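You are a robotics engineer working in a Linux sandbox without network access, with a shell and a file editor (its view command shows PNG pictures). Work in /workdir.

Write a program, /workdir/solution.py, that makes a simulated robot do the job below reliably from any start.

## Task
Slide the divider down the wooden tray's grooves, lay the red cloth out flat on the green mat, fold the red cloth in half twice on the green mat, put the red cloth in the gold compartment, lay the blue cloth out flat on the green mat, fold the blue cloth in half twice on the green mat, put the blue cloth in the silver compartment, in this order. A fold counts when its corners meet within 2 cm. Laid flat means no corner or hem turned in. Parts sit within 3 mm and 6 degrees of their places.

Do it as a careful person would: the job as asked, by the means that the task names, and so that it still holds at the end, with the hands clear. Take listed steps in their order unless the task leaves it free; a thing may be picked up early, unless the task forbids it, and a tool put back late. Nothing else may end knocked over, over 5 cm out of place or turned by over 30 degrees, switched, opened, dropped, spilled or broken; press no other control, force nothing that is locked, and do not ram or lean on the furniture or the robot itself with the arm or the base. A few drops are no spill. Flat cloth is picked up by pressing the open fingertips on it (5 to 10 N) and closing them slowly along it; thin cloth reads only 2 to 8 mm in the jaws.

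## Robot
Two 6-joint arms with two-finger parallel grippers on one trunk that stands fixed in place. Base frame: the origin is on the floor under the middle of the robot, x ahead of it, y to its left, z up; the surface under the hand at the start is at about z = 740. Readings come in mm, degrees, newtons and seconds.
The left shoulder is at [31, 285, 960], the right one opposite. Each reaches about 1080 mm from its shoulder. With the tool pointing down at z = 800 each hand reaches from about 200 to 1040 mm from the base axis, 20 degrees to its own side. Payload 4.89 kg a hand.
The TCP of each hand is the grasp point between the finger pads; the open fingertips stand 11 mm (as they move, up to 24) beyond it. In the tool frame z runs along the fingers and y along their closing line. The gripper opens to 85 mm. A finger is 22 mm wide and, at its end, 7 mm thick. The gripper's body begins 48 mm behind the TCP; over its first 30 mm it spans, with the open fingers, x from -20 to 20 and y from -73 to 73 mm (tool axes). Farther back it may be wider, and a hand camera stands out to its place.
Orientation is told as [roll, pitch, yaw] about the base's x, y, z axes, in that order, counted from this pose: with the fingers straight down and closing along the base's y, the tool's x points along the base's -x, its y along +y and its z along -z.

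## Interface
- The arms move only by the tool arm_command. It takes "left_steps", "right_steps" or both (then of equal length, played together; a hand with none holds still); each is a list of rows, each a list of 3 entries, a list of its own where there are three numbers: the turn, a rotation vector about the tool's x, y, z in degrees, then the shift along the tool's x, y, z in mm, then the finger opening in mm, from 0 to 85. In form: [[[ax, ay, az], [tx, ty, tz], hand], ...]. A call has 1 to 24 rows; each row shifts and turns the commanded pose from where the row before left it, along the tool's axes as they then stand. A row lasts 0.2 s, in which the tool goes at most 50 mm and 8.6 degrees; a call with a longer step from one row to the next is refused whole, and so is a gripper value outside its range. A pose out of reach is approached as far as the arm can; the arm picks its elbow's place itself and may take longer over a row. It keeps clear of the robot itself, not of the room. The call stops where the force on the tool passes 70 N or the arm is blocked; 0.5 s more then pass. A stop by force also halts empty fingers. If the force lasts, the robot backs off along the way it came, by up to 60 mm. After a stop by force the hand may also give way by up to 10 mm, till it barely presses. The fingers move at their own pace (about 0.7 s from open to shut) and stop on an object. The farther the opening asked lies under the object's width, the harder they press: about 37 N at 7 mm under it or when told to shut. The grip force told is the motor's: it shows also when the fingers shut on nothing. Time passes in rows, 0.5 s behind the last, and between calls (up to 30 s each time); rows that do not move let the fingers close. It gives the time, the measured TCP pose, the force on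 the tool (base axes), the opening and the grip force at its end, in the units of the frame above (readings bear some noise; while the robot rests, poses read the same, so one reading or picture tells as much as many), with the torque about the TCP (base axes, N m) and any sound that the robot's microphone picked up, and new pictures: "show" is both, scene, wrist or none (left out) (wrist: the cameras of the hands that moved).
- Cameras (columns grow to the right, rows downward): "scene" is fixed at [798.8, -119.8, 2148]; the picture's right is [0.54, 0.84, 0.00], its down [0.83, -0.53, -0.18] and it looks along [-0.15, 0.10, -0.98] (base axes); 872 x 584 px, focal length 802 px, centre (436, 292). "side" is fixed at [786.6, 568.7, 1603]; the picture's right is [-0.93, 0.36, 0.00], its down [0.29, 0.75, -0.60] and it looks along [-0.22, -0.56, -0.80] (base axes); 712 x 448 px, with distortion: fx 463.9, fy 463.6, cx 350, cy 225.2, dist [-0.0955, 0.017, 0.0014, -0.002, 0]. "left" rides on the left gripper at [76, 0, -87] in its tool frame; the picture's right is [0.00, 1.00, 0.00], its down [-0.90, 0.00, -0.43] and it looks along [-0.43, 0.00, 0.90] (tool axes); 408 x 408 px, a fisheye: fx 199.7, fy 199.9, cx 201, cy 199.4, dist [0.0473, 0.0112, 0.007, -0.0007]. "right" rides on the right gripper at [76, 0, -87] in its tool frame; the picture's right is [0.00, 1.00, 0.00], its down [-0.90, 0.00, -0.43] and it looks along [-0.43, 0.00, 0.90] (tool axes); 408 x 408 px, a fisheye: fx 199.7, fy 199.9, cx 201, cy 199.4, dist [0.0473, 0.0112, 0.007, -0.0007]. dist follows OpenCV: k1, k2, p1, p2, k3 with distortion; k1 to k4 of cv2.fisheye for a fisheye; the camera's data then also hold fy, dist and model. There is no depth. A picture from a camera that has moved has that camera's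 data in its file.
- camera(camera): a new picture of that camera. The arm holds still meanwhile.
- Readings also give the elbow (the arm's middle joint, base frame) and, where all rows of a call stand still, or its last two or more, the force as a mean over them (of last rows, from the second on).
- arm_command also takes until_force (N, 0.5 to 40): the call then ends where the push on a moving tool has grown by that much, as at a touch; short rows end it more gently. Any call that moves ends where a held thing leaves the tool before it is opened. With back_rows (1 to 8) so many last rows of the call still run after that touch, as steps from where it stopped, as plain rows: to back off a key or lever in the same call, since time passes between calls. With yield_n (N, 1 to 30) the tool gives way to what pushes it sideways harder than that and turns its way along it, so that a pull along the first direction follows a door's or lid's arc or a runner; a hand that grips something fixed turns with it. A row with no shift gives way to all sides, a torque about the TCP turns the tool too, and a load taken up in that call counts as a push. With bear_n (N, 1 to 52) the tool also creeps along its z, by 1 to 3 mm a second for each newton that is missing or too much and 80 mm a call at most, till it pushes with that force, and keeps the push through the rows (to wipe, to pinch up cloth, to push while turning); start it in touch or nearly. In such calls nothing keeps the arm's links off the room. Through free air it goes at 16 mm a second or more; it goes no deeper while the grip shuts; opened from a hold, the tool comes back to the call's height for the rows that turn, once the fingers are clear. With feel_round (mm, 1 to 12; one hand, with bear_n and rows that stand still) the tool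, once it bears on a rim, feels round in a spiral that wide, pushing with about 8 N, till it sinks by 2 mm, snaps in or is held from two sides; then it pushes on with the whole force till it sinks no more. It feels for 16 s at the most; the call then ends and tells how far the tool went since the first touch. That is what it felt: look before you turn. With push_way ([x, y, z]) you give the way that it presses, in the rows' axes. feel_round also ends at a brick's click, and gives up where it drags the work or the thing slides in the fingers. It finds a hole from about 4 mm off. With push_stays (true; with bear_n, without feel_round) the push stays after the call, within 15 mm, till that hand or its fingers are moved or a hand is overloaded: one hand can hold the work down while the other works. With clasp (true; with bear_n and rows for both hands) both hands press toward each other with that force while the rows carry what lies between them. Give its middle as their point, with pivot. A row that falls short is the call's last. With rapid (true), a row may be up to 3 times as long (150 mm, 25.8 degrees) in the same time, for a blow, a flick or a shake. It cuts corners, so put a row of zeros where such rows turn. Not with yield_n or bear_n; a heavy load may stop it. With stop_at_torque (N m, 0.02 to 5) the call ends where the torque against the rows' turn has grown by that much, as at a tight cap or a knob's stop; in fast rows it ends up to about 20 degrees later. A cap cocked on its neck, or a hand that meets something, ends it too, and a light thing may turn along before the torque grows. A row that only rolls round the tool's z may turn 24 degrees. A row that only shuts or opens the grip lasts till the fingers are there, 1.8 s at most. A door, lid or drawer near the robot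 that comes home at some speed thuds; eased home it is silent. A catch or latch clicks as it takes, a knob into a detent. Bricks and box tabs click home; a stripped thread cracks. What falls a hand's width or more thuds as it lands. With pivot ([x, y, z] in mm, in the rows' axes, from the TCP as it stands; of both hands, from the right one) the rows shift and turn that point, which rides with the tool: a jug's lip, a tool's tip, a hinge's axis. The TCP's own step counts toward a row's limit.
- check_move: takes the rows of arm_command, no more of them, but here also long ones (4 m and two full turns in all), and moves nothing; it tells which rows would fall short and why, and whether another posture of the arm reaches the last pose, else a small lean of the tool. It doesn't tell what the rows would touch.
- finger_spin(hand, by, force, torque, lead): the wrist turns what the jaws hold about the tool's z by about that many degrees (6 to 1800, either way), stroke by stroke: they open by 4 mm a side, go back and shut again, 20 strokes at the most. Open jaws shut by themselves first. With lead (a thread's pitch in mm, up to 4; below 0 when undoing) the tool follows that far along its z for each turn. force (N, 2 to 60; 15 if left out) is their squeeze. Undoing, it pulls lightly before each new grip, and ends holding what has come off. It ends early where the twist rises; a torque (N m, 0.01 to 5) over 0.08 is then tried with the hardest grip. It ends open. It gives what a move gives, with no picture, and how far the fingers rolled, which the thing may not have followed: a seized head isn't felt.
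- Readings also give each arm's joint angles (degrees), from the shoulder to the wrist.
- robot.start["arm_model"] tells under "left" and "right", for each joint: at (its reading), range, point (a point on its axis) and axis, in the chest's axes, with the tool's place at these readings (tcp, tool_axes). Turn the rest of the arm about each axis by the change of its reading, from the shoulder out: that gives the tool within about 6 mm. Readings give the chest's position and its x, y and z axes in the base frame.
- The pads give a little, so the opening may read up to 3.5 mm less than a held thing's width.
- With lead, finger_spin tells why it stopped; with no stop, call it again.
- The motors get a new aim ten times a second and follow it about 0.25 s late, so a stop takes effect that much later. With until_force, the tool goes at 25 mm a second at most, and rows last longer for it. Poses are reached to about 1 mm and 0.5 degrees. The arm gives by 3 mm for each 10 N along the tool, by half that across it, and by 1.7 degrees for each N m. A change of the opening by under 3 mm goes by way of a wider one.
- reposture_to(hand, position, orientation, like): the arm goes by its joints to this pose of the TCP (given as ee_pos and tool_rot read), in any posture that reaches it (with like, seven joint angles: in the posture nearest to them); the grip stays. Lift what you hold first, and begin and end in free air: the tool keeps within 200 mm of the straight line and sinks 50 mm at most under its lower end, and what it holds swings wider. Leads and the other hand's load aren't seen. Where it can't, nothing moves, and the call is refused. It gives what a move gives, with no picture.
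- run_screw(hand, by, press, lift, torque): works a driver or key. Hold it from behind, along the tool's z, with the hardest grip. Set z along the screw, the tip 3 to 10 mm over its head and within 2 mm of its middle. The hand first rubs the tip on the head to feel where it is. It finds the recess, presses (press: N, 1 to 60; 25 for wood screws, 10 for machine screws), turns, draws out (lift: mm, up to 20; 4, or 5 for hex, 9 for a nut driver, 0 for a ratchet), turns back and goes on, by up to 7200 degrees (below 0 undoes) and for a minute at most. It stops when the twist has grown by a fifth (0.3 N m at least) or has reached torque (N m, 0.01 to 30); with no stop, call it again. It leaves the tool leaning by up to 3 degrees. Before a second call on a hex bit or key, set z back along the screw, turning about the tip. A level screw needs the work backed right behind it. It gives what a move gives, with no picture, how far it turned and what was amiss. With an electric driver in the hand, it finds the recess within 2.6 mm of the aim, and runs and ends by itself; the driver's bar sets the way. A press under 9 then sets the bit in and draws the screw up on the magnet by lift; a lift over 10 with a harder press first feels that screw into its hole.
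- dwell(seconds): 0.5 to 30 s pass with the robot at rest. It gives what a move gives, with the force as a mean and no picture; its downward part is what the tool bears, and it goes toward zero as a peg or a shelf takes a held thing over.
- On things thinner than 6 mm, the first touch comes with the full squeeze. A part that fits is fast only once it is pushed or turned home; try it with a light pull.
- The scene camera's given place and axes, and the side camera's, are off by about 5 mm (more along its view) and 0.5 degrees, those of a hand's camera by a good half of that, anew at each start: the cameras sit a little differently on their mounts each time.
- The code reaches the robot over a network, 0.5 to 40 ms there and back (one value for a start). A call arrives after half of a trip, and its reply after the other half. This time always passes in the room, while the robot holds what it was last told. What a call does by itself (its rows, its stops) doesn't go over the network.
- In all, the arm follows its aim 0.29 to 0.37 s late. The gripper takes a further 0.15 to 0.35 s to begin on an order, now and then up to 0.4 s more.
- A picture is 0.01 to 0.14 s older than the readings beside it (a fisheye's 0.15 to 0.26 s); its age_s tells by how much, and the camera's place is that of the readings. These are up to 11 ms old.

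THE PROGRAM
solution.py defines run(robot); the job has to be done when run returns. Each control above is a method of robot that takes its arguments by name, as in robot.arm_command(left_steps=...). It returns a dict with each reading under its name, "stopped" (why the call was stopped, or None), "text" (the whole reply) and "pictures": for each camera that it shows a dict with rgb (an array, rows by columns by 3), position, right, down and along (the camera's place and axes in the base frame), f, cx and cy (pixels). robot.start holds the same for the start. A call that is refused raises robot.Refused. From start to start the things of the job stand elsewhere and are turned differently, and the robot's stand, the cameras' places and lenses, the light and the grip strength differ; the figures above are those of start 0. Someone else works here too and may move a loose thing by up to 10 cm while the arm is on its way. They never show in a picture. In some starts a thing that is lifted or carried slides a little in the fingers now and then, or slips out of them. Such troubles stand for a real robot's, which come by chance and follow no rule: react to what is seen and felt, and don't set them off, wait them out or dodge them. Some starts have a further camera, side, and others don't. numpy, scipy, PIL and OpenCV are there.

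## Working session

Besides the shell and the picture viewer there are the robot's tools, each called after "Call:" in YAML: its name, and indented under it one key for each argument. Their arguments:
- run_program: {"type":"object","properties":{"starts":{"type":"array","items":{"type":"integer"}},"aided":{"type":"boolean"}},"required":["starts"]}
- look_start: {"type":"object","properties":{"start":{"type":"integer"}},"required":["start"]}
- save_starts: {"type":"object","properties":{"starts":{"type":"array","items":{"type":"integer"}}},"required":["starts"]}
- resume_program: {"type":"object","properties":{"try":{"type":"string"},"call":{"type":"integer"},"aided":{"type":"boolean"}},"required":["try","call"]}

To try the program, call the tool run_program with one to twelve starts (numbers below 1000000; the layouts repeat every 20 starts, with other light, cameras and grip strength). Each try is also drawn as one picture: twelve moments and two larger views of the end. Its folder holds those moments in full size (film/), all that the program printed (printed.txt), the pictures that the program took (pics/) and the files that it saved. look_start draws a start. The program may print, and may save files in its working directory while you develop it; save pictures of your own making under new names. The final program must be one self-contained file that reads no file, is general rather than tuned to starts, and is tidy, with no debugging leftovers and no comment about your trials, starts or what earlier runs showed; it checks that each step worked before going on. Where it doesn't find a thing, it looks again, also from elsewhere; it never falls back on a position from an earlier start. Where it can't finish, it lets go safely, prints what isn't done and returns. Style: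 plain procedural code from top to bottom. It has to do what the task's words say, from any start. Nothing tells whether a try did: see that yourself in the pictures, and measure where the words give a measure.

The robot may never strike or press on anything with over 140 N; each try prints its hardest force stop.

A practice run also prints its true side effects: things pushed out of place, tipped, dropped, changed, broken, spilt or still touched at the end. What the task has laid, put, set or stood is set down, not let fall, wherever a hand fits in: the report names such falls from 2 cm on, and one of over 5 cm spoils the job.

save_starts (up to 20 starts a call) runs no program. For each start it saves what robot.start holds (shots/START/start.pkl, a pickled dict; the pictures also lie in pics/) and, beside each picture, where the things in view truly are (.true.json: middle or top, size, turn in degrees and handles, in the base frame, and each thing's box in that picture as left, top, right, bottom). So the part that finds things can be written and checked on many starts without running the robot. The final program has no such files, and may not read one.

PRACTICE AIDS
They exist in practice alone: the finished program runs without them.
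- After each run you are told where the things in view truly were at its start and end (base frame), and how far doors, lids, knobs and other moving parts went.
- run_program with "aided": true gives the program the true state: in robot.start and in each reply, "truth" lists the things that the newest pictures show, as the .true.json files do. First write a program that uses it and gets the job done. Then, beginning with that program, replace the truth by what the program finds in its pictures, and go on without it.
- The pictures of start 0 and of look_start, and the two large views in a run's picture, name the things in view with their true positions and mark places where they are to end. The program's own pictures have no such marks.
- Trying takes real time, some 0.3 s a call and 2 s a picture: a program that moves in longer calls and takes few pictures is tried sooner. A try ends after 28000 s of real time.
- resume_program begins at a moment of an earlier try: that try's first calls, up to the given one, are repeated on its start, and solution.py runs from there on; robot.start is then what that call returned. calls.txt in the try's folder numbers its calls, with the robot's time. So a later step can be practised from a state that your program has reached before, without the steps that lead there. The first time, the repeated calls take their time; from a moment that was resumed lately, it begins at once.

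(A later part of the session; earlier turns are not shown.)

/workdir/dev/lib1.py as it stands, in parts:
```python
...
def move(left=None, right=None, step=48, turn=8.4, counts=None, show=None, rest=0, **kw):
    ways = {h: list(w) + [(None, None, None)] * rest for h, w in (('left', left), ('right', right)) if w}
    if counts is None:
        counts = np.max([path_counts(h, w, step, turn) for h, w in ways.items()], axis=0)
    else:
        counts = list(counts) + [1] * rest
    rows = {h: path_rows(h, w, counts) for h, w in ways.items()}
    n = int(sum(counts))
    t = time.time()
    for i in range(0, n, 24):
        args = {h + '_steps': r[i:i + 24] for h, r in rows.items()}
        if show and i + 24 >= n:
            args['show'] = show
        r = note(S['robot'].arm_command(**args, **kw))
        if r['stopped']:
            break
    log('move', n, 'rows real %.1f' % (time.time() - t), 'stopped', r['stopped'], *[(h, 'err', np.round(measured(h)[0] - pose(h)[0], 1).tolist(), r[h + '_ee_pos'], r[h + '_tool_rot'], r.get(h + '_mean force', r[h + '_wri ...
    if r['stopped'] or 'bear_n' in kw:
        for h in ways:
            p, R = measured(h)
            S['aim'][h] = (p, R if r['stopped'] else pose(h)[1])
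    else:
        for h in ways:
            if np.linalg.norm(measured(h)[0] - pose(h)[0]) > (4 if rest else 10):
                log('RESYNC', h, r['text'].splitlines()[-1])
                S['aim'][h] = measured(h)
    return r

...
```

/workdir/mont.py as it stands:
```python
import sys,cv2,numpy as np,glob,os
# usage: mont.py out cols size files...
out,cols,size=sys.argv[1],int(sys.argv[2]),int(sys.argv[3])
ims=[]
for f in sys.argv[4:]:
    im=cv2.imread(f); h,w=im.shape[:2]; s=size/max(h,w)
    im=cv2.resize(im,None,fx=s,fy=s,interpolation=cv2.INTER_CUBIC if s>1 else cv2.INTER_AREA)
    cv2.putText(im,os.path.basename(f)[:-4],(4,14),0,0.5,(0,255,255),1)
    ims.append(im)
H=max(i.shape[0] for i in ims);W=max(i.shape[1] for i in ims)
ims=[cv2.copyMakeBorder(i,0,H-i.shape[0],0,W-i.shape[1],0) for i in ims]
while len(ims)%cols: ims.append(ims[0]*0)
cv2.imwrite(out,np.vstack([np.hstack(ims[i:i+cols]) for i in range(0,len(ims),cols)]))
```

Call:
run_program:
  starts: [0,1,2,3,4,5,6,7]
  aided: true

```text
start 0: the program ran to its end; ended at 63 s after 19 calls; force stops 0; side effects: none; picture: runs/005_start0/film.png
truly, at the start (base frame, mm): dark divider middle [853.0, 51.0, 767.0], turned -119.0 degrees; red cloth middle [553.0, -291.0, 758.0]; green mat top [614.0, 15.0, 741.0], turned -90.0 degrees; gold compartment top [527.0, 330.0, 745.0], turned -90.0 degrees; blue cloth middle [728.0, -291.0, 757.0]; silver compartment top [701.0, 330.0, 745.0], turned -90.0 degrees; wooden cloth tray middle [614.0, 330.0, 760.0], turned -90.0 degrees; scrap tray middle [649.0, -510.0, 751.0], turned -90.0 degrees; knurled filter nut middle [639.0, -660.0, 847.0], turned -90.0 degrees; filter cover middle [639.0, -660.0, 802.0], turned -90.0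 degrees; clogged cartridge middle [534.0, -560.0, 763.0], turned -90.0 degrees; purple case middle [589.0, 495.0, 753.0], turned -97.0 degrees; white case middle [679.0, 490.0, 753.0], turned -85.0 degrees; filter leaflet middle [948.0, -660.0, 873.0], turned -90.0 degrees; slotted block middle [853.0, 51.0, 747.0], turned -119.0 degrees
truly, at the end (base frame, mm): dark divider middle [853.0, 51.0, 767.0], turned -119.0 degrees; red cloth middle [604.0, -80.0, 750.0]; green mat top [614.0, 15.0, 741.0], turned -90.0 degrees; gold compartment top [527.0, 330.0, 745.0], turned -90.0 degrees; blue cloth middle [728.0, -291.0, 757.0]; silver compartment top [701.0, 330.0, 745.0], turned -90.0 degrees; slotted block middle [853.0, 51.0, 747.0], turned -119.0 degrees; purple case middle [589.0, 495.0, 753.0], turned -97.0 degrees; wooden cloth tray middle [614.0, 330.0, 760.0], turned -90.0 degrees; white case middle [679.0, 490.0, 753.0], turned -85.0 degrees; mailer right front ear middle [506.0, 580.0, 741.0], turned to 0.0 degrees (shut 90.0, open 0.0); mailer right side middle [582.0, 580.0, 741.0], turned to 0.0 degrees (shut 90.0, open 0.0); mailer right back ear middle [657.0, 580.0, 741.0], turned to 0.0 degrees (shut 90.0, open 0.0); mailer right lid wing middle [730.0, 590.0, 741.0], turned to 0.0 degrees (shut 90.0, open 0.0); mailer front wall middle [507.0, 695.0, 741.0], turned to -0.0 degrees (shut 90.0, open 0.0); mailer wall top middle [485.0, 695.0, 741.0], turned to -0.0 degrees (shut 90.0, open 0.0)
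truly, parts that move: mailer right front ear turns from 90 (shut) to 0 (open) degrees: 0 at the start, 0 to 0 on the way, 0 at the end; mailer right side turns from 90 (shut) to 0 (open) degrees: 0 at the start, 0 to 0 on the way, 0 at the end; mailer right back ear turns from 90 (shut) to 0 (open) degrees: 0 at the start, 0 to 0 on the way, 0 at the end; mailer right lid wing turns from 90 (shut) to 0 (open) degrees: 0 at the start, 0 to 0 on the way, 0 at the end; mailer front wall turns from 90 (shut) to 0 (open) degrees: -0 at the start, -0 to -0 on the way, -0 at the end; mailer wall top turns from 90 (shut) to 0 (open) degrees: -0 at the start, -0 to -0 on the way, -0 at the end; mailer inner wall turns from 90 (shut) to 0 (open) degrees: -0 at the start, -0 to -0 on the way, -0 at the end

start 1: the program ran to its end; ended at 21 s after 10 calls; force stops 0; side effects: none; picture: runs/005_start1/film.png
truly, at the start (base frame, mm): dark divider middle [840.0, 78.0, 767.0], turned -72.0 degrees; red cloth middle [553.0, -291.0, 758.0]; green mat top [614.0, 15.0, 741.0], turned -90.0 degrees; gold compartment top [527.0, 330.0, 745.0], turned -90.0 degrees; blue cloth middle [729.0, -291.0, 757.0]; silver compartment top [701.0, 330.0, 745.0], turned -90.0 degrees; scrap tray middle [649.0, -510.0, 751.0], turned -90.0 degrees; wooden cloth tray middle [614.0, 330.0, 760.0], turned -90.0 degrees; clogged cartridge middle [534.0, -560.0, 763.0], turned -90.0 degrees; knurled filter nut middle [639.0, -660.0, 847.0], turned -90.0 degrees; filter cover middle [639.0, -660.0, 802.0], turned -90.0 degrees; purple case middle [589.0, 495.0, 753.0], turned -97.0 degrees; slotted block middle [840.0, 78.0, 747.0], turned -72.0 degrees
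truly, at the end (base frame, mm): dark divider middle [840.0, 78.0, 767.0], turned -72.0 degrees; red cloth middle [553.0, -291.0, 758.0]; green mat top [614.0, 15.0, 741.0], turned -90.0 degrees; gold compartment top [527.0, 330.0, 745.0], turned -90.0 degrees; blue cloth middle [635.0, 10.0, 750.0]; silver compartment top [701.0, 330.0, 745.0], turned -90.0 degrees; slotted block middle [840.0, 78.0, 747.0], turned -72.0 degrees; purple case middle [589.0, 495.0, 753.0], turned -97.0 degrees; wooden cloth tray middle [614.0, 330.0, 760.0], turned -90.0 degrees; white case middle [679.0, 490.0, 753.0], turned -85.0 degrees; mailer right front ear middle [506.0, 580.0, 741.0], turned to 0.0 degrees (shut 90.0, open 0.0); mailer right side middle [582.0, 580.0, 741.0], turned to 0.0 degrees (shut 90.0, open 0.0); mailer right back ear middle [657.0, 580.0, 741.0], turned to 0.0 degrees (shut 90.0, open 0.0); mailer right lid wing middle [730.0, 590.0, 741.0], turned to 0.0 degrees (shut 90.0, open 0.0); mailer front wall middle [507.0, 695.0, 741.0], turned to -0.0 degrees (shut 90.0, open 0.0); mailer wall top middle [485.0, 695.0, 741.0], turned to -0.0 degrees (shut 90.0, open 0.0)
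truly, parts that move: mailer right front ear turns from 90 (shut) to 0 (open) degrees: 0 at the start, 0 to 0 on the way, 0 at the end; mailer right side turns from 90 (shut) to 0 (open) degrees: 0 at the start, 0 to 0 on the way, 0 at the end; mailer right back ear turns from 90 (shut) to 0 (open) degrees: 0 at the start, 0 to 0 on the way, 0 at the end; mailer right lid wing turns from 90 (shut) to 0 (open) degrees: 0 at the start, 0 to 0 on the way, 0 at the end; mailer front wall turns from 90 (shut) to 0 (open) degrees: -0 at the start, -0 to -0 on the way, -0 at the end; mailer wall top turns from 90 (shut) to 0 (open) degrees: -0 at the start, -0 to -0 on the way, -0 at the end

start 2: the program ran to its end; ended at 26 s after 10 calls; force stops 0; side effects: none; picture: runs/005_start2/film.png
truly, at the start (base frame, mm): dark divider middle [830.0, 71.0, 767.0], turned -85.0 degrees; red cloth middle [553.0, -291.0, 758.0]; green mat top [614.0, 15.0, 741.0], turned -90.0 degrees; gold compartment top [527.0, 330.0, 745.0], turned -90.0 degrees; blue cloth middle [728.0, -291.0, 757.0]; silver compartment top [701.0, 330.0, 745.0], turned -90.0 degrees; wooden cloth tray middle [614.0, 330.0, 760.0], turned -90.0 degrees; scrap tray middle [649.0, -510.0, 751.0], turned -90.0 degrees; clogged cartridge middle [534.0, -560.0, 763.0], turned -90.0 degrees; knurled filter nut middle [639.0, -660.0, 847.0], turned -90.0 degrees; filter cover middle [639.0, -660.0, 802.0], turned -90.0 degrees; purple case middle [589.0, 495.0, 753.0], turned -97.0 degrees
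truly, at the end (base frame, mm): dark divider middle [830.0, 71.0, 767.0], turned -85.0 degrees; red cloth middle [655.0, -32.0, 753.0]; green mat top [614.0, 15.0, 741.0], turned -90.0 degrees; gold compartment top [527.0, 330.0, 745.0], turned -90.0 degrees; blue cloth middle [728.0, -291.0, 757.0]; silver compartment top [701.0, 330.0, 745.0], turned -90.0 degrees; slotted block middle [830.0, 71.0, 747.0], turned -85.0 degrees; purple case middle [589.0, 495.0, 753.0], turned -97.0 degrees; wooden cloth tray middle [614.0, 330.0, 760.0], turned -90.0 degrees; white case middle [679.0, 490.0, 753.0], turned -85.0 degrees; mailer right front ear middle [506.0, 580.0, 741.0], turned to 0.0 degrees (shut 90.0, open 0.0); mailer right side middle [582.0, 580.0, 741.0], turned to 0.0 degrees (shut 90.0, open 0.0); mailer right back ear middle [657.0, 580.0, 741.0], turned to 0.0 degrees (shut 90.0, open 0.0); mailer right lid wing middle [730.0, 590.0, 741.0], turned to 0.0 degrees (shut 90.0, open 0.0); mailer front wall middle [507.0, 695.0, 741.0], turned to -0.0 degrees (shut 90.0, open 0.0); mailer wall top middle [485.0, 695.0, 741.0], turned to -0.0 degrees (shut 90.0, open 0.0)
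truly, parts that move: mailer right front ear turns from 90 (shut) to 0 (open) degrees: 0 at the start, 0 to 0 on the way, 0 at the end; mailer right side turns from 90 (shut) to 0 (open) degrees: 0 at the start, 0 to 0 on the way, 0 at the end; mailer right back ear turns from 90 (shut) to 0 (open) degrees: 0 at the start, 0 to 0 on the way, 0 at the end; mailer right lid wing turns from 90 (shut) to 0 (open) degrees: 0 at the start, 0 to 0 on the way, 0 at the end; mailer front wall turns from 90 (shut) to 0 (open) degrees: -0 at the start, -0 to -0 on the way, -0 at the end; mailer wall top turns from 90 (shut) to 0 (open) degrees: -0 at the start, -0 to -0 on the way, -0 at the end; mailer inner wall turns from 90 (shut) to 0 (open) degrees: -0 at the start, -0 to -0 on the way, -0 at the end

start 3: the program ran to its end; ended at 27 s after 10 calls; force stops 0; side effects: none; picture: runs/005_start3/film.png
truly, at the start (base frame, mm): dark divider middle [841.0, 115.0, 767.0], turned -69.0 degrees; red cloth middle [553.0, -291.0, 758.0]; green mat top [614.0, 15.0, 741.0], turned -90.0 degrees; gold compartment top [527.0, 330.0, 745.0], turned -90.0 degrees; blue cloth middle [729.0, -291.0, 757.0]; silver compartment top [701.0, 330.0, 745.0], turned -90.0 degrees; wooden cloth tray middle [614.0, 330.0, 760.0], turned -90.0 degrees; scrap tray middle [649.0, -510.0, 751.0], turned -90.0 degrees; slotted block middle [841.0, 115.0, 747.0], turned -69.0 degrees; white case middle [679.0, 490.0, 753.0], turned -85.0 degrees; clogged cartridge middle [534.0, -560.0, 763.0], turned -90.0 degrees; purple case middle [589.0, 495.0, 753.0], turned -97.0 degrees; knurled filter nut middle [639.0, -660.0, 847.0], turned -90.0 degrees; filter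 cover middle [639.0, -660.0, 802.0], turned -90.0 degrees; mailer right back ear middle [657.0, 580.0, 741.0], turned to 0.0 degrees (shut 90.0, open 0.0); mailer right lid wing middle [730.0, 590.0, 741.0], turned to 0.0 degrees (shut 90.0, open 0.0)
truly, at the end (base frame, mm): dark divider middle [841.0, 115.0, 767.0], turned -69.0 degrees; red cloth middle [553.0, -291.0, 758.0]; green mat top [614.0, 15.0, 741.0], turned -90.0 degrees; gold compartment top [527.0, 330.0, 745.0], turned -90.0 degrees; blue cloth middle [730.0, -292.0, 756.0]; silver compartment top [701.0, 330.0, 745.0], turned -90.0 degrees; slotted block middle [841.0, 115.0, 747.0], turned -69.0 degrees; purple case middle [589.0, 495.0, 753.0], turned -97.0 degrees; wooden cloth tray middle [614.0, 330.0, 760.0], turned -90.0 degrees; white case middle [679.0, 490.0, 753.0], turned -85.0 degrees; mailer right front ear middle [506.0, 580.0, 741.0], turned to 0.0 degrees (shut 90.0, open 0.0); mailer right side middle [582.0, 580.0, 741.0], turned to 0.0 degrees (shut 90.0, open 0.0); mailer right back ear middle [657.0, 580.0, 741.0], turned to 0.0 degrees (shut 90.0, open 0.0); mailer right lid wing middle [730.0, 590.0, 741.0], turned to 0.0 degrees (shut 90.0, open 0.0); mailer front wall middle [507.0, 695.0, 741.0], turned to -0.0 degrees (shut 90.0, open 0.0); mailer wall top middle [485.0, 695.0, 741.0], turned to -0.0 degrees (shut 90.0, open 0.0)
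truly, parts that move: mailer right back ear turns from 90 (shut) to 0 (open) degrees: 0 at the start, 0 to 0 on the way, 0 at the end; mailer right lid wing turns from 90 (shut) to 0 (open) degrees: 0 at the start, 0 to 0 on the way, 0 at the end; mailer right front ear turns from 90 (shut) to 0 (open) degrees: 0 at the start, 0 to 0 on the way, 0 at the end; mailer right side turns from 90 (shut) to 0 (open) degrees: 0 at the start, 0 to 0 on the way, 0 at the end; mailer front wall turns from 90 (shut) to 0 (open) degrees: -0 at the start, -0 to -0 on the way, -0 at the end; mailer wall top turns from 90 (shut) to 0 (open) degrees: -0 at the start, -0 to -0 on the way, -0 at the end; mailer inner wall turns from 90 (shut) to 0 (open) degrees: -0 at the start, -0 to -0 on the way, -0 at the end

start 4: the program ran to its end; ended at 164 s after 62 calls; force stops 0; side effects: none; picture: runs/005_start4/film.png
truly, at the start (base frame, mm): dark divider middle [835.0, 177.0, 767.0], turned -103.0 degrees; red cloth middle [553.0, -291.0, 758.0]; green mat top [614.0, 15.0, 741.0], turned -90.0 degrees; gold compartment top [527.0, 330.0, 745.0], turned -90.0 degrees; blue cloth middle [728.0, -291.0, 757.0]; silver compartment top [701.0, 330.0, 745.0], turned -90.0 degrees; wooden cloth tray middle [614.0, 330.0, 760.0], turned -90.0 degrees; scrap tray middle [649.0, -510.0, 751.0], turned -90.0 degrees; slotted block middle [835.0, 177.0, 747.0], turned -103.0 degrees; clogged cartridge middle [534.0, -560.0, 763.0], turned -90.0 degrees; knurled filter nut middle [639.0, -660.0, 847.0], turned -90.0 degrees; filter cover middle [639.0, -660.0, 802.0], turned -90.0 degrees; white case middle [679.0, 490.0, 753.0], turned -85.0 degrees; purple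 case middle [589.0, 495.0, 753.0], turned -97.0 degrees; mailer right back ear middle [657.0, 580.0, 741.0], turned to 0.0 degrees (shut 90.0, open 0.0); mailer right lid wing middle [730.0, 590.0, 741.0], turned to 0.0 degrees (shut 90.0, open 0.0)
truly, at the end (base frame, mm): dark divider middle [835.0, 177.0, 767.0], turned -103.0 degrees; red cloth middle [613.0, 10.0, 744.0]; green mat top [614.0, 15.0, 741.0], turned -90.0 degrees; gold compartment top [527.0, 330.0, 745.0], turned -90.0 degrees; blue cloth middle [728.0, -291.0, 757.0]; silver compartment top [701.0, 330.0, 745.0], turned -90.0 degrees; slotted block middle [835.0, 177.0, 747.0], turned -103.0 degrees; wooden cloth tray middle [614.0, 330.0, 760.0], turned -90.0 degrees; white case middle [679.0, 490.0, 753.0], turned -85.0 degrees; purple case middle [589.0, 495.0, 753.0], turned -97.0 degrees; scrap tray middle [649.0, -510.0, 751.0], turned -90.0 degrees
truly, parts that move: mailer right back ear turns from 90 (shut) to 0 (open) degrees: 0 at the start, 0 to 0 on the way, 0 at the end; mailer right lid wing turns from 90 (shut) to 0 (open) degrees: 0 at the start, 0 to 0 on the way, 0 at the end; mailer right front ear turns from 90 (shut) to 0 (open) degrees: 0 at the start, 0 to 0 on the way, 0 at the end; mailer right side turns from 90 (shut) to 0 (open) degrees: 0 at the start, 0 to 0 on the way, 0 at the end; mailer front wall turns from 90 (shut) to 0 (open) degrees: -0 at the start, -0 to -0 on the way, -0 at the end; mailer wall top turns from 90 (shut) to 0 (open) degrees: -0 at the start, -0 to -0 on the way, -0 at the end; mailer inner wall turns from 90 (shut) to 0 (open) degrees: -0 at the start, -0 to -0 on the way, -0 at the end

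start 5: the program ran to its end; ended at 101 s after 37 calls; force stops 0; side effects: none; picture: runs/005_start5/film.png
truly, at the start (base frame, mm): dark divider middle [850.0, 134.0, 767.0], turned -117.0 degrees; red cloth middle [553.0, -291.0, 758.0]; green mat top [614.0, 15.0, 741.0], turned -90.0 degrees; gold compartment top [527.0, 330.0, 745.0], turned -90.0 degrees; blue cloth middle [728.0, -291.0, 757.0]; silver compartment top [701.0, 330.0, 745.0], turned -90.0 degrees; wooden cloth tray middle [614.0, 330.0, 760.0], turned -90.0 degrees; scrap tray middle [649.0, -510.0, 751.0], turned -90.0 degrees; clogged cartridge middle [534.0, -560.0, 763.0], turned -90.0 degrees; knurled filter nut middle [639.0, -660.0, 847.0], turned -90.0 degrees; filter cover middle [639.0, -660.0, 802.0], turned -90.0 degrees; purple case middle [589.0, 495.0, 753.0], turned -97.0 degrees; white case middle [679.0, 490.0, 753.0], turned -85.0 degrees; slotted block middle [850.0, 134.0, 747.0], turned -117.0 degrees
truly, at the end (base frame, mm): dark divider middle [850.0, 134.0, 767.0], turned -117.0 degrees; red cloth middle [553.0, -291.0, 758.0]; green mat top [614.0, 15.0, 741.0], turned -90.0 degrees; gold compartment top [527.0, 330.0, 745.0], turned -90.0 degrees; blue cloth middle [578.0, -74.0, 751.0]; silver compartment top [701.0, 330.0, 745.0], turned -90.0 degrees; purple case middle [589.0, 495.0, 753.0], turned -97.0 degrees; slotted block middle [850.0, 134.0, 747.0], turned -117.0 degrees; wooden cloth tray middle [614.0, 330.0, 760.0], turned -90.0 degrees; white case middle [679.0, 490.0, 753.0], turned -85.0 degrees; mailer right front ear middle [506.0, 580.0, 741.0], turned to 0.0 degrees (shut 90.0, open 0.0); mailer right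 side middle [582.0, 580.0, 741.0], turned to 0.0 degrees (shut 90.0, open 0.0); mailer right back ear middle [657.0, 580.0, 741.0], turned to 0.0 degrees (shut 90.0, open 0.0); mailer right lid wing middle [730.0, 590.0, 741.0], turned to 0.0 degrees (shut 90.0, open 0.0); mailer front wall middle [507.0, 695.0, 741.0], turned to -0.0 degrees (shut 90.0, open 0.0); mailer wall top middle [485.0, 695.0, 741.0], turned to -0.0 degrees (shut 90.0, open 0.0)
truly, parts that move: mailer right front ear turns from 90 (shut) to 0 (open) degrees: 0 at the start, 0 to 0 on the way, 0 at the end; mailer right side turns from 90 (shut) to 0 (open) degrees: 0 at the start, 0 to 0 on the way, 0 at the end; mailer right back ear turns from 90 (shut) to 0 (open) degrees: 0 at the start, 0 to 0 on the way, 0 at the end; mailer right lid wing turns from 90 (shut) to 0 (open) degrees: 0 at the start, 0 to 0 on the way, 0 at the end; mailer front wall turns from 90 (shut) to 0 (open) degrees: -0 at the start, -0 to -0 on the way, -0 at the end; mailer wall top turns from 90 (shut) to 0 (open) degrees: -0 at the start, -0 to -0 on the way, -0 at the end; mailer inner wall turns from 90 (shut) to 0 (open) degrees: -0 at the start, -0 to -0 on the way, -0 at the end

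start 6: the program ran to its end; ended at 149 s after 62 calls; force stops 0; side effects: none; picture: runs/005_start6/film.png
truly, at the start (base frame, mm): dark divider middle [836.0, -5.0, 767.0], turned -74.0 degrees; red cloth middle [553.0, -291.0, 758.0]; green mat top [614.0, 15.0, 741.0], turned -90.0 degrees; gold compartment top [527.0, 330.0, 745.0], turned -90.0 degrees; blue cloth middle [729.0, -291.0, 757.0]; silver compartment top [701.0, 330.0, 745.0], turned -90.0 degrees; wooden cloth tray middle [614.0, 330.0, 760.0], turned -90.0 degrees; clogged cartridge middle [534.0, -560.0, 763.0], turned -90.0 degrees; scrap tray middle [649.0, -510.0, 751.0], turned -90.0 degrees; purple case middle [589.0, 495.0, 753.0], turned -97.0 degrees; knurled filter nut middle [639.0, -660.0, 847.0], turned -90.0 degrees; slotted block middle [836.0, -5.0, 747.0], turned -74.0 degrees; white case middle [679.0, 490.0, 753.0], turned -85.0 degrees; filter cover middle [639.0, -660.0, 802.0], turned -90.0 degrees
truly, at the end (base frame, mm): dark divider middle [836.0, -5.0, 767.0], turned -74.0 degrees; red cloth middle [616.0, 11.0, 743.0]; green mat top [614.0, 15.0, 741.0], turned -90.0 degrees; gold compartment top [527.0, 330.0, 745.0], turned -90.0 degrees; blue cloth middle [729.0, -291.0, 757.0]; silver compartment top [701.0, 330.0, 745.0], turned -90.0 degrees; slotted block middle [836.0, -5.0, 747.0], turned -74.0 degrees; wooden cloth tray middle [614.0, 330.0, 760.0], turned -90.0 degrees; white case middle [679.0, 490.0, 753.0], turned -85.0 degrees; purple case middle [589.0, 495.0, 753.0], turned -97.0 degrees; scrap tray middle [649.0, -510.0, 751.0], turned -90.0 degrees
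truly, parts that move: mailer right front ear turns from 90 (shut) to 0 (open) degrees: 0 at the start, 0 to 0 on the way, 0 at the end; mailer right side turns from 90 (shut) to 0 (open) degrees: 0 at the start, 0 to 0 on the way, 0 at the end; mailer right back ear turns from 90 (shut) to 0 (open) degrees: 0 at the start, 0 to 0 on the way, 0 at the end; mailer right lid wing turns from 90 (shut) to 0 (open) degrees: 0 at the start, 0 to 0 on the way, 0 at the end; mailer front wall turns from 90 (shut) to 0 (open) degrees: -0 at the start, -0 to -0 on the way, -0 at the end; mailer wall top turns from 90 (shut) to 0 (open) degrees: -0 at the start, -0 to -0 on the way, -0 at the end; mailer inner wall turns from 90 (shut) to 0 (open) degrees: -0 at the start, -0 to -0 on the way, -0 at the end

start 7: the program ran to its end; ended at 225 s after 62 calls; force stops 0; side effects: none; picture: runs/005_start7/film.png
truly, at the start (base frame, mm): dark divider middle [860.0, 138.0, 767.0], turned -70.0 degrees; red cloth middle [553.0, -291.0, 758.0]; green mat top [614.0, 15.0, 741.0], turned -90.0 degrees; gold compartment top [527.0, 330.0, 745.0], turned -90.0 degrees; blue cloth middle [728.0, -291.0, 757.0]; silver compartment top [701.0, 330.0, 745.0], turned -90.0 degrees; mailer right front ear middle [506.0, 580.0, 741.0], turned to 0.0 degrees (shut 90.0, open 0.0); mailer inner wall middle [464.0, 695.0, 741.0], turned to -0.0 degrees (shut 90.0, open 0.0); mailer wall top middle [485.0, 695.0, 741.0], turned to -0.0 degrees (shut 90.0, open 0.0); mailer front wall middle [507.0, 695.0, 741.0], turned to -0.0 degrees (shut 90.0, open 0.0); mailer right side middle [582.0, 580.0, 741.0], turned to 0.0 degrees (shut 90.0, open 0.0); purple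 case middle [589.0, 495.0, 753.0], turned -97.0 degrees; mailer middle [582.0, 695.0, 741.0], turned -90.0 degrees; scrap tray middle [649.0, -510.0, 751.0], turned -90.0 degrees; mailer left front ear middle [506.0, 810.0, 741.0], turned to 0.0 degrees (shut 90.0, open 0.0); mailer right back ear middle [657.0, 580.0, 741.0], turned to 0.0 degrees (shut 90.0, open 0.0)
truly, at the end (base frame, mm): dark divider middle [860.0, 138.0, 767.0], turned -70.0 degrees; red cloth middle [553.0, -291.0, 758.0]; green mat top [614.0, 15.0, 741.0], turned -90.0 degrees; gold compartment top [527.0, 330.0, 745.0], turned -90.0 degrees; blue cloth middle [680.0, -16.0, 746.0]; silver compartment top [701.0, 330.0, 745.0], turned -90.0 degrees; slotted block middle [860.0, 138.0, 747.0], turned -70.0 degrees; wooden cloth tray middle [614.0, 330.0, 760.0], turned -90.0 degrees; white case middle [679.0, 490.0, 753.0], turned -85.0 degrees; purple case middle [589.0, 495.0, 753.0], turned -97.0 degrees
truly, parts that move: mailer right front ear turns from 90 (shut) to 0 (open) degrees: 0 at the start, 0 to 0 on the way, 0 at the end; mailer inner wall turns from 90 (shut) to 0 (open) degrees: -0 at the start, -0 to -0 on the way, -0 at the end; mailer wall top turns from 90 (shut) to 0 (open) degrees: -0 at the start, -0 to -0 on the way, -0 at the end; mailer front wall turns from 90 (shut) to 0 (open) degrees: -0 at the start, -0 to -0 on the way, -0 at the end; mailer right side turns from 90 (shut) to 0 (open) degrees: 0 at the start, 0 to 0 on the way, 0 at the end; mailer left front ear turns from 90 (shut) to 0 (open) degrees: 0 at the start, 0 to 0 on the way, 0 at the end; mailer right back ear turns from 90 (shut) to 0 (open) degrees: 0 at the start, 0 to 0 on the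 way, 0 at the end; mailer right lid wing turns from 90 (shut) to 0 (open) degrees: 0 at the start, 0 to 0 on the way, 0 at the end
```

```bash
cd /workdir; cat > vm.py <<'E'
import sys,glob,cv2,numpy as np
# vm.py run size [first] : one row of top views per start
run,size=sys.argv[1],int(sys.argv[2]); lo=int(sys.argv[3]) if len(sys.argv)>3 else 0; hi=int(sys.argv[4]) if len(sys.argv)>4 else 99
rows=[]
for d in sorted(glob.glob(f'runs/{run}'),key=lambda d:int(d.split('start')[1].split('_')[0])):
    ims=[cv2.resize(cv2.imread(f)[50:-50,50:-50],(size,size),interpolation=cv2.INTER_AREA) for f in sorted(glob.glob(d+'/v*.png'))[lo:hi]]
    if ims:
        cv2.putText(ims[0],d.split('start')[1],(2,size-6),0,0.6,(0,255,255),2); rows.append(np.hstack(ims))
W=max(r.shape[1] for r in rows)
cv2.imwrite('pics/a.png',np.vstack([cv2.copyMakeBorder(r,0,0,0,W-r.shape[1],0) for r in rows]))
E
python3 vm.py '005_*' 220; grep -E "RESYNC|Trace|Error|span" runs/005_*/log.txt | cut -c1-200
```

```text
runs/005_start0/log.txt:  51.9 span 167.1 gap 146.0
runs/005_start0/log.txt:  62.5 Traceback (most recent call last):
runs/005_start0/log.txt:TypeError: tuple indices must be integers or slices, not numpy.bool
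runs/005_start1/log.txt:   2.3 RESYNC left chest axes: [[1.0, 0.0001, 0.0], [-0.0001, 1.0, -0.0001], [0.0, 0.0001, 1.0]]
runs/005_start1/log.txt:  20.7 Traceback (most recent call last):
runs/005_start1/log.txt:TypeError: tuple indices must be integers or slices, not numpy.bool
runs/005_start2/log.txt:  25.9 Traceback (most recent call last):
runs/005_start2/log.txt:TypeError: tuple indices must be integers or slices, not numpy.bool
runs/005_start3/log.txt:  26.5 RESYNC right chest axes: [[1.0, 0.0, 0.0], [0.0, 1.0, 0.0], [0.0, 0.0, 1.0]]
runs/005_start3/log.txt:  26.5 Traceback (most recent call last):
runs/005_start3/log.txt:ValueError: min() iterable argument is empty
runs/005_start4/log.txt:  36.0 span 147.3 gap 139.2
runs/005_start4/log.txt:  58.6 RESYNC left chest axes: [[1.0, -0.0001, -0.0001], [0.0001, 1.0, 0.0], [0.0001, 0.0, 1.0]]
runs/005_start4/log.txt:  59.8 span 92.4 gap 92.6
runs/005_start4/log.txt:  82.6 RESYNC left chest axes: [[1.0, 0.0, 0.0], [0.0, 1.0, 0.0], [0.0, 0.0, 1.0]]
runs/005_start4/log.txt:  84.2 span 226.6 gap 209.1
runs/005_start4/log.txt: 112.0 RESYNC right chest axes: [[1.0, 0.0, -0.0001], [0.0, 1.0, 0.0], [0.0001, 0.0, 1.0]]
runs/005_start4/log.txt: 113.1 span 220.1 gap 218.2
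runs/005_start4/log.txt: 137.2 span 220.2 gap 215.6
runs/005_start4/log.txt: 158.2 span 228.8 gap 223.2
runs/005_start5/log.txt:   2.3 RESYNC left chest axes: [[1.0, 0.0001, 0.0], [-0.0001, 1.0, 0.0], [0.0, 0.0, 1.0]]
runs/005_start5/log.txt:  21.1 RESYNC left chest axes: [[1.0, 0.0, 0.0], [0.0, 1.0, 0.0], [0.0, 0.0, 1.0]]
runs/005_start5/log.txt:  21.1 RESYNC right chest axes: [[1.0, 0.0, 0.0], [0.0, 1.0, 0.0], [0.0, 0.0, 1.0]]
runs/005_start5/log.txt:  32.5 RESYNC left chest axes: [[1.0, 0.0, -0.0001], [0.0, 1.0, 0.0], [0.0001, 0.0, 1.0]]
runs/005_start5/log.txt:  32.5 RESYNC right chest axes: [[1.0, 0.0, -0.0001], [0.0, 1.0, 0.0], [0.0001, 0.0, 1.0]]
runs/005_start5/log.txt:  33.5 span 105.4 gap 109.1
runs/005_start5/log.txt:  44.0 RESYNC left chest axes: [[1.0, 0.0001, 0.0], [-0.0001, 1.0, 0.0], [0.0, 0.0, 1.0]]
runs/005_start5/log.txt:  57.8 RESYNC left chest axes: [[1.0, -0.0001, -0.0001], [0.0001, 1.0, 0.0], [0.0001, 0.0, 1.0]]
runs/005_start5/log.txt:  58.9 span 218.1 gap 218.1
runs/005_start5/log.txt:  91.6 span 247.2 gap 224.2
runs/005_start5/log.txt: 100.6 Traceback (most recent call last):
runs/005_start5/log.txt:TypeError: tuple indices must be integers or slices, not numpy.bool
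runs/005_start6/log.txt:  31.2 RESYNC left chest axes: [[1.0, 0.0, -0.0002], [0.0, 1.0, 0.0], [0.0002, 0.0, 1.0]]
runs/005_start6/log.txt:  31.2 RESYNC right chest axes: [[1.0, 0.0, -0.0002], [0.0, 1.0, 0.0], [0.0002, 0.0, 1.0]]
runs/005_start6/log.txt:  32.2 span 84.0 gap 86.5
runs/005_start6/log.txt:  56.7 span 140.5 gap 139.3
runs/005_start6/log.txt:  78.7 RESYNC left chest axes: [[1.0, 0.0, -0.0001], [0.0, 1.0, 0.0], [0.0001, 0.0, 1.0]]
runs/005_start6/log.txt:  78.7 RESYNC right chest axes: [[1.0, 0.0, -0.0001], [0.0, 1.0, 0.0], [0.0001, 0.0, 1.0]]
runs/005_start6/log.txt:  79.8 span 227.0 gap 221.1
runs/005_start6/log.txt:  98.7 RESYNC left chest axes: [[1.0, 0.0, -0.0001], [0.0, 1.0, 0.0], [0.0001, 0.0, 1.0]]
runs/005_start6/log.txt: 100.0 span 235.7 gap 223.1
runs/005_start6/log.txt: 121.3 RESYNC left chest axes: [[1.0, 0.0, -0.0001], [0.0, 1.0, 0.0], [0.0001, 0.0, 1.0]]
runs/005_start6/log.txt: 122.5 span 232.2 gap 228.5
runs/005_start6/log.txt: 143.0 span 231.0 gap 226.1
runs/005_start7/log.txt:  45.3 RESYNC left chest axes: [[1.0, 0.0, -0.0001], [0.0, 1.0, 0.0], [0.0001, 0.0, 1.0]]
runs/005_start7/log.txt:  46.4 span 127.2 gap 106.2
runs/005_start7/log.txt:  69.5 span 141.8 gap 121.5
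runs/005_start7/log.txt: 121.2 span 145.8 gap 122.9
runs/005_start7/log.txt: 130.1 RESYNC left chest axes: [[1.0, 0.0001, 0.0], [-0.0001, 1.0, -0.0001], [0.0, 0.0001, 1.0]]
runs/005_start7/log.txt: 130.1 RESYNC right chest axes: [[1.0, 0.0001, 0.0], [-0.0001, 1.0, -0.0001], [0.0, 0.0001, 1.0]]
runs/005_start7/log.txt: 143.2 RESYNC left chest axes: [[1.0, 0.0, -0.0001], [0.0, 1.0, -0.0001], [0.0001, 0.0001, 1.0]]
runs/005_start7/log.txt: 143.2 RESYNC right chest axes: [[1.0, 0.0, -0.0001], [0.0, 1.0, -0.0001], [0.0001, 0.0001, 1.0]]
runs/005_start7/log.txt: 144.4 span 142.7 gap 122.1
runs/005_start7/log.txt: 181.7 span 144.0 gap 124.1
runs/005_start7/log.txt: 191.1 RESYNC right chest axes: [[1.0, 0.0, 0.0], [0.0, 1.0, 0.0], [0.0, 0.0, 1.0]]
runs/005_start7/log.txt: 219.2 span 146.4 gap 125.2
```

View /workdir/pics/a.png

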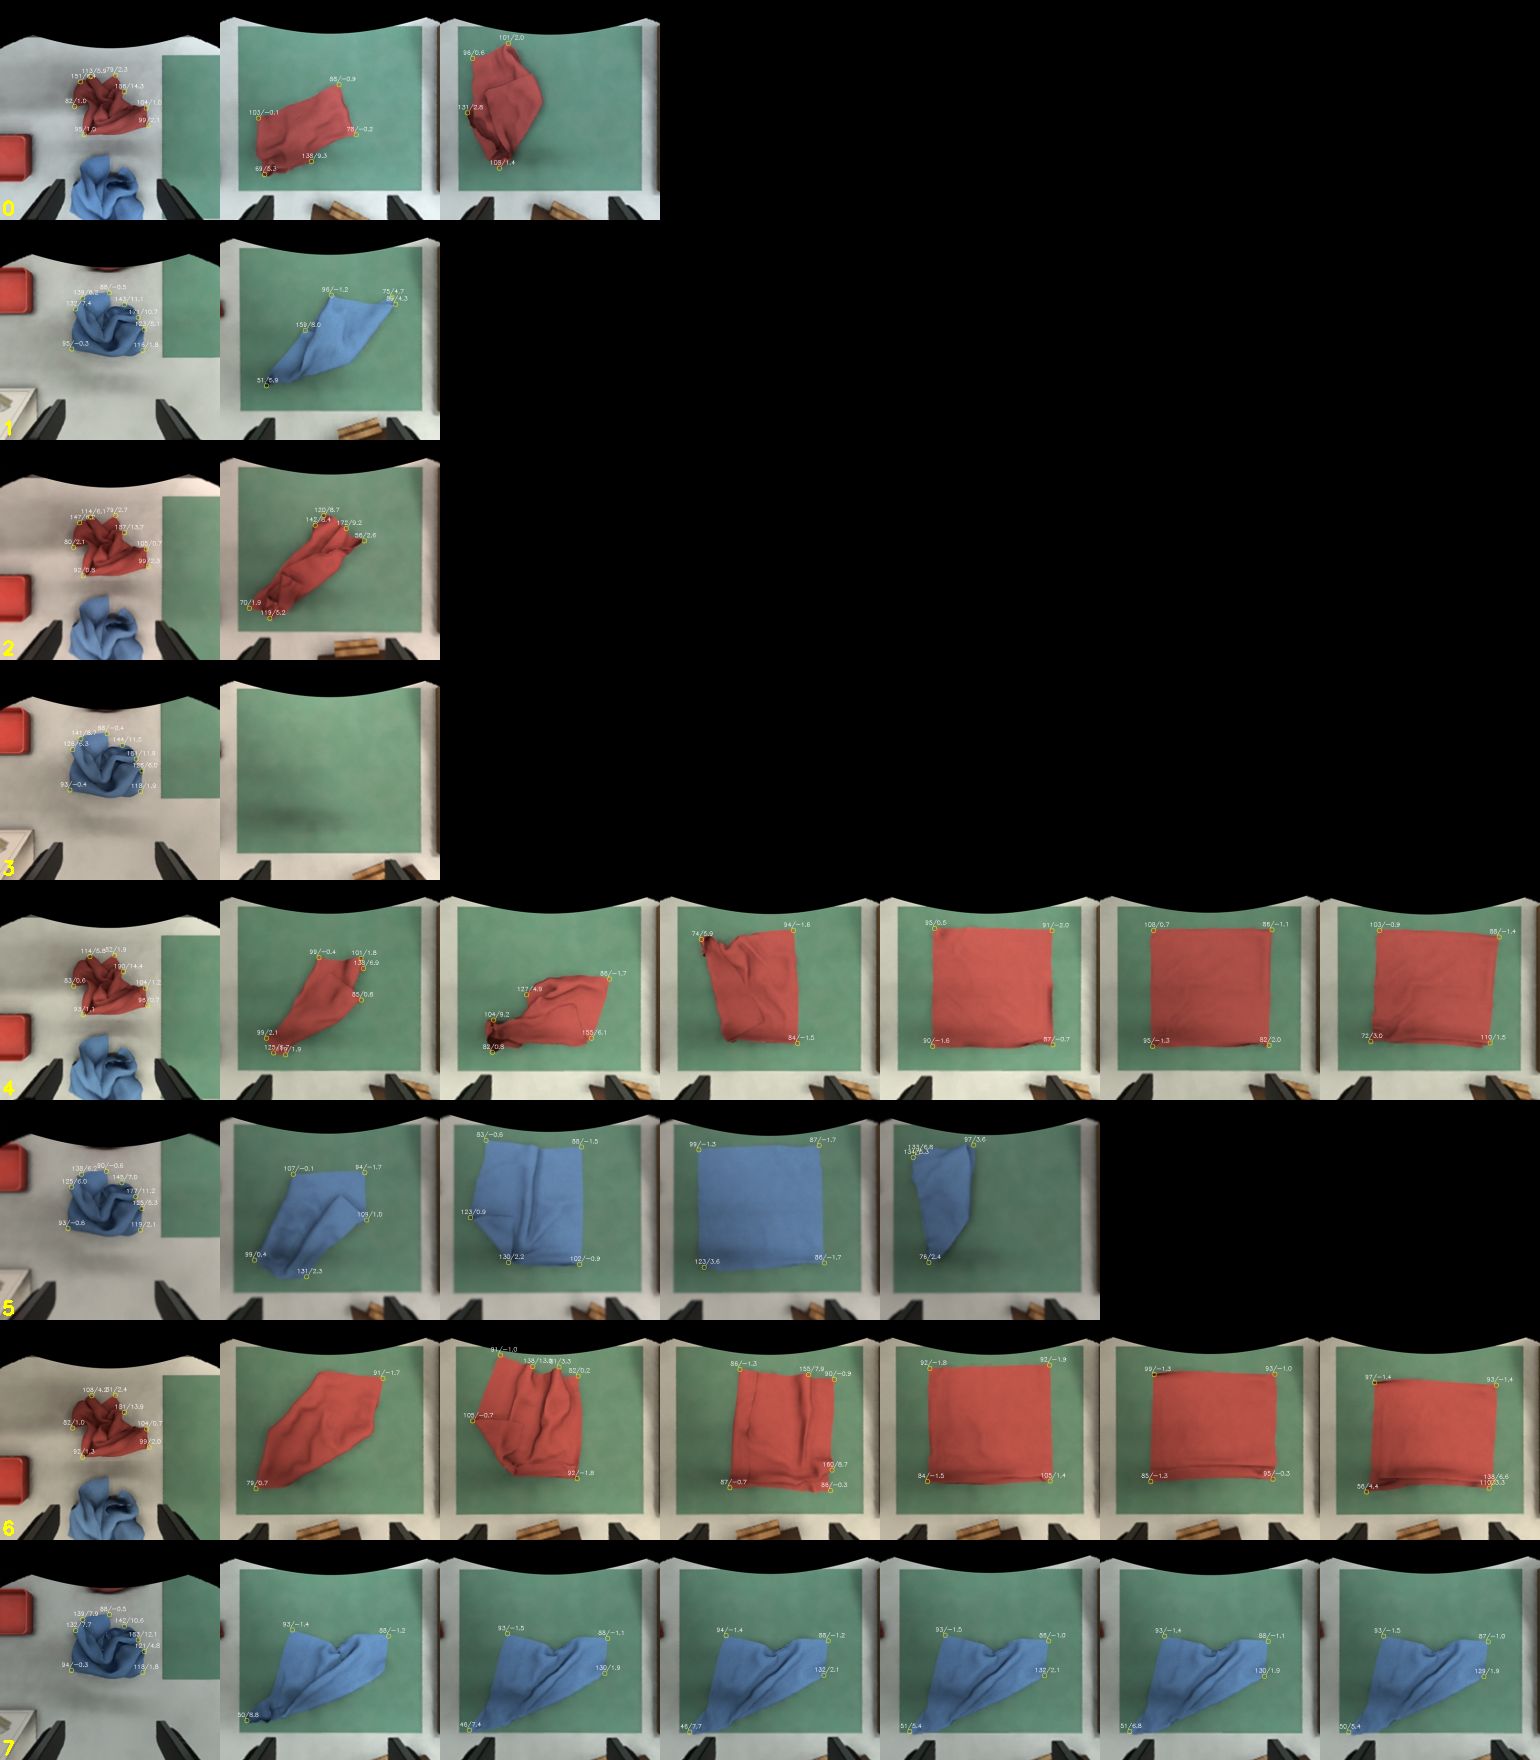

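```bash
cd /workdir; python3 mont.py pics/a.png 3 520 runs/005_start4/v05.png runs/005_start4/v06.png runs/005_start5/v04.png runs/005_start6/v05.png runs/005_start6/v06.png runs/005_start6/v07.png; grep -E "TRUTH" runs/005_start4/log.txt | tail -3;  grep -E "TRUTH" runs/005_start5/log.txt | sed -n 4p; awk '$1>88 && $1<125' runs/005_start4/log.txt | grep move| sed 's/stopped None//; s/rows real//' | cut -c1-290; for s in 0 3 7; do echo; grep "move 6 rows" runs/005_start$s/log.txt | head -3 | cut -c1-290; done
```

```text
  92.8 TRUTH [[491.0, 147.0, 748.0], [492.0, -98.0, 747.0], [733.0, -102.0, 750.0], [730.0, 147.0, 745.0]] 757.0
 122.9 TRUTH [[487.0, 145.0, 742.0], [489.0, -106.0, 742.0], [730.0, -106.0, 743.0], [730.0, 141.0, 745.0]] 755.0
 146.1 TRUTH [[488.0, -93.0, 742.0], [719.0, -111.0, 752.0], [732.0, 137.0, 743.0], [502.0, 160.0, 742.0]] 754.0
  67.9 TRUTH [[484.0, 122.0, 745.0], [492.0, -130.0, 742.0], [740.0, -116.0, 750.0], [723.0, 126.0, 755.0]] 755.0
  88.1 move 15  17.4 stopped stopped in row 15 (right hand): the held thing left the tool; the commanded pose is now the measured one ('left', 'err', [-0.2, 0.1, -0.6], [717.8, 128.4, 768.4], [-0.2, -0.1, -90.2], [-0.3, 0.4, 0.3], 2.3, 33.3) ('right', 'err', [-2.3, -1.4, -2.3], [715.7, -99
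  89.5 move 4  3.3  ('left', 'err', [-0.9, 0.4, 0.1], [722.1, 128.7, 864.1], [-0.2, -0.1, -90.2], [0.3, -0.4, 0.3], 34.1, 0.0) ('right', 'err', [-0.3, -1.2, -0.9], [722.7, -99.5, 863.1], [-0.2, 0.2, 89.8], [0.1, 0.1, -0.9], 33.7, 0.0)
  92.8 move 13  4.0  ('left', 'err', [-0.2, -0.6, 0.5], [519.8, 419.4, 1000.5], [0.1, 0.3, -44.8], [-0.75, 0.48, -0.04], 84.5, 0.1) ('right', 'err', [-0.4, 0.8, 0.4], [683.6, 15.8, 935.4], [-0.1, -0.1, 0.2], [-0.13, 0.4, 0.15], 85.5, 0.1)
  95.9 move 11  2.6  ('left', 'err', [-1.4, -1.5, 0.0], [500.6, 130.2, 900.0], [-0.2, 0.1, -91.0], [-0.3, 0.8, 0.0], 28.3, 0.0) ('right', 'err', [0.2, 0.0, 0.5], [498.1, -86.4, 900.5], [0.2, -0.1, 88.9], [-0.4, 0.1, -0.3], 27.3, 0.1)
  97.5 move 5  2.7  ('left', 'err', [-1.4, 0.0, 0.4], [500.6, 131.7, 768.4], [-0.1, 0.0, -90.9], [0.2, -1.1, -0.4], 28.3, 0.1) ('right', 'err', [0.4, 0.4, 1.1], [498.3, -86.0, 769.1], [0.0, -0.1, 88.9], [0.9, -0.3, -0.4], 27.3, 0.1)
 109.6 move 6  37.6  ('left', 'err', [-0.5, -0.4, -1.4], [501.5, 131.3, 766.6], [0.2, 0.0, -90.9], [0.37, 0.85, 6.51], 2.3, 9.2) ('right', 'err', [0.8, 0.4, -1.2], [498.7, -86.0, 766.8], [-0.2, 0.2, 89.0], [0.02, -0.29, 6.62], 8.1, 6.6)
 112.0 move 9  9.5  ('left', 'err', [0.6, 0.2, -2.4], [400.6, 124.3, 1036.6], [0.2, -0.1, -89.8], [-0.2, 0.5, 0.0], 2.3, 9.2) ('right', 'err', [-1.8, 0.1, -3.9], [398.2, -94.0, 1035.1], [-0.2, 0.0, 89.9], [-0.6, 0.6, 0.7], 2.0, 32.4)
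 113.1 move 1  3.2 stopped stopped in row 1 (left hand): the force on the tool changed by as much as was asked; the commanded pose now lies on the row's line, as far along as the tool got ('left', 'err', [-0.1, -9.1, -2.4], [399.9, 127.5, 1036.6], [0.1, -0.2, -89.8], [-0.4, -1.3, 0.0], 1.7
 116.8 move 15  11.9  ('left', 'err', [-0.7, -0.5, -0.6], [717.3, 124.5, 768.4], [-0.2, 0.3, -90.2], [0.0, 0.3, 0.4], 2.3, 8.8) ('right', 'err', [-0.9, 0.1, 0.1], [717.1, -94.9, 769.1], [0.3, -0.1, 90.0], [-2.6, -0.2, 7.7], 2.0, 32.6)
 119.6 move 4  6.9  ('left', 'err', [-1.3, 0.2, -1.7], [721.7, 125.2, 862.3], [0.0, 0.3, -90.2], [0.5, 0.5, 0.3], 34.0, 0.1) ('right', 'err', [0.4, -0.4, -3.0], [723.4, -95.4, 861.0], [0.3, 0.0, 89.9], [-0.5, 0.3, 0.8], 33.8, 0.0)
 122.9 move 13  2.6  ('left', 'err', [0.3, 0.2, 0.0], [520.3, 420.2, 1000.0], [0.0, 0.3, -45.1], [-0.53, 0.37, 0.38], 85.2, 0.1) ('right', 'err', [-0.1, 0.4, -2.0], [683.9, 15.4, 933.0], [0.0, 0.5, 0.1], [-0.21, -0.02, 0.09], 84.8, 0.1)

   4.5 move 6 rows real 1.9 stopped None ('left', 'err', [-0.3, -0.8, 0.3], [519.7, 419.2, 1000.3], [0.1, 0.1, -44.9], [-1.2, 0.2, -0.8], 85.0, 0.0) ('right', 'err', [0.1, -0.3, -0.8], [588.9, -329.6, 899.2], [-0.1, 0.2, -42.2], [0.1, 0.2, 0.3], 26.4, 0.0)
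   9.8 move 6 rows real 15.8 stopped None ('right', 'err', [1.1, 0.1, -0.4], [589.9, -329.2, 767.6], [0.1, 0.1, -42.0], [-0.1, 0.3, 7.08], 3.0, 37.2)
  35.3 move 6 rows real 42.5 stopped None ('left', 'err', [0.4, -1.7, -0.1], [581.1, 29.0, 767.7], [0.2, -7.2, -66.0], [0.46, -0.77, 7.13], 0.0, 29.5) ('right', 'err', [-0.9, -0.1, 0.3], [641.5, -108.4, 768.1], [-0.5, -7.3, 114.1], [0.2, 1.51, 7.17], 3.1, 3.9)

  14.2 move 6 rows real 24.6 stopped None ('right', 'err', [0.1, -1.7, -2.4], [758.1, -358.6, 765.6], [0.4, -0.1, -53.2], [-0.41, 0.04, 6.62], 0.0, 21.9)

  13.4 move 6 rows real 19.7 stopped None ('right', 'err', [-0.2, -0.5, -2.7], [670.6, -306.1, 765.3], [0.1, -0.1, -40.7], [-0.88, 0.24, 6.52], 1.7, 26.5)
  42.0 move 6 rows real 26.9 stopped None ('left', 'err', [1.9, -1.5, 0.9], [585.4, -57.5, 768.2], [-0.2, -14.5, -17.9], [0.55, -0.75, 6.9], 0.0, 8.5) ('right', 'err', [0.7, 0.1, 1.6], [696.2, -92.4, 768.9], [-0.4, -13.7, 162.0], [-0.08, 0.68, 7.58], 0.1, 25.0)
  65.1 move 6 rows real 7.7 stopped None ('left', 'err', [1.3, -0.4, 0.6], [593.9, -65.6, 768.1], [-0.1, -11.5, -16.1], [-0.4, 1.07, 6.29], 0.0, 25.0) ('right', 'err', [-0.9, -1.3, 0.9], [717.6, -102.7, 768.4], [-0.1, -11.2, 164.2], [-0.31, -0.31, 7.24], 0.1, 25.1)
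```

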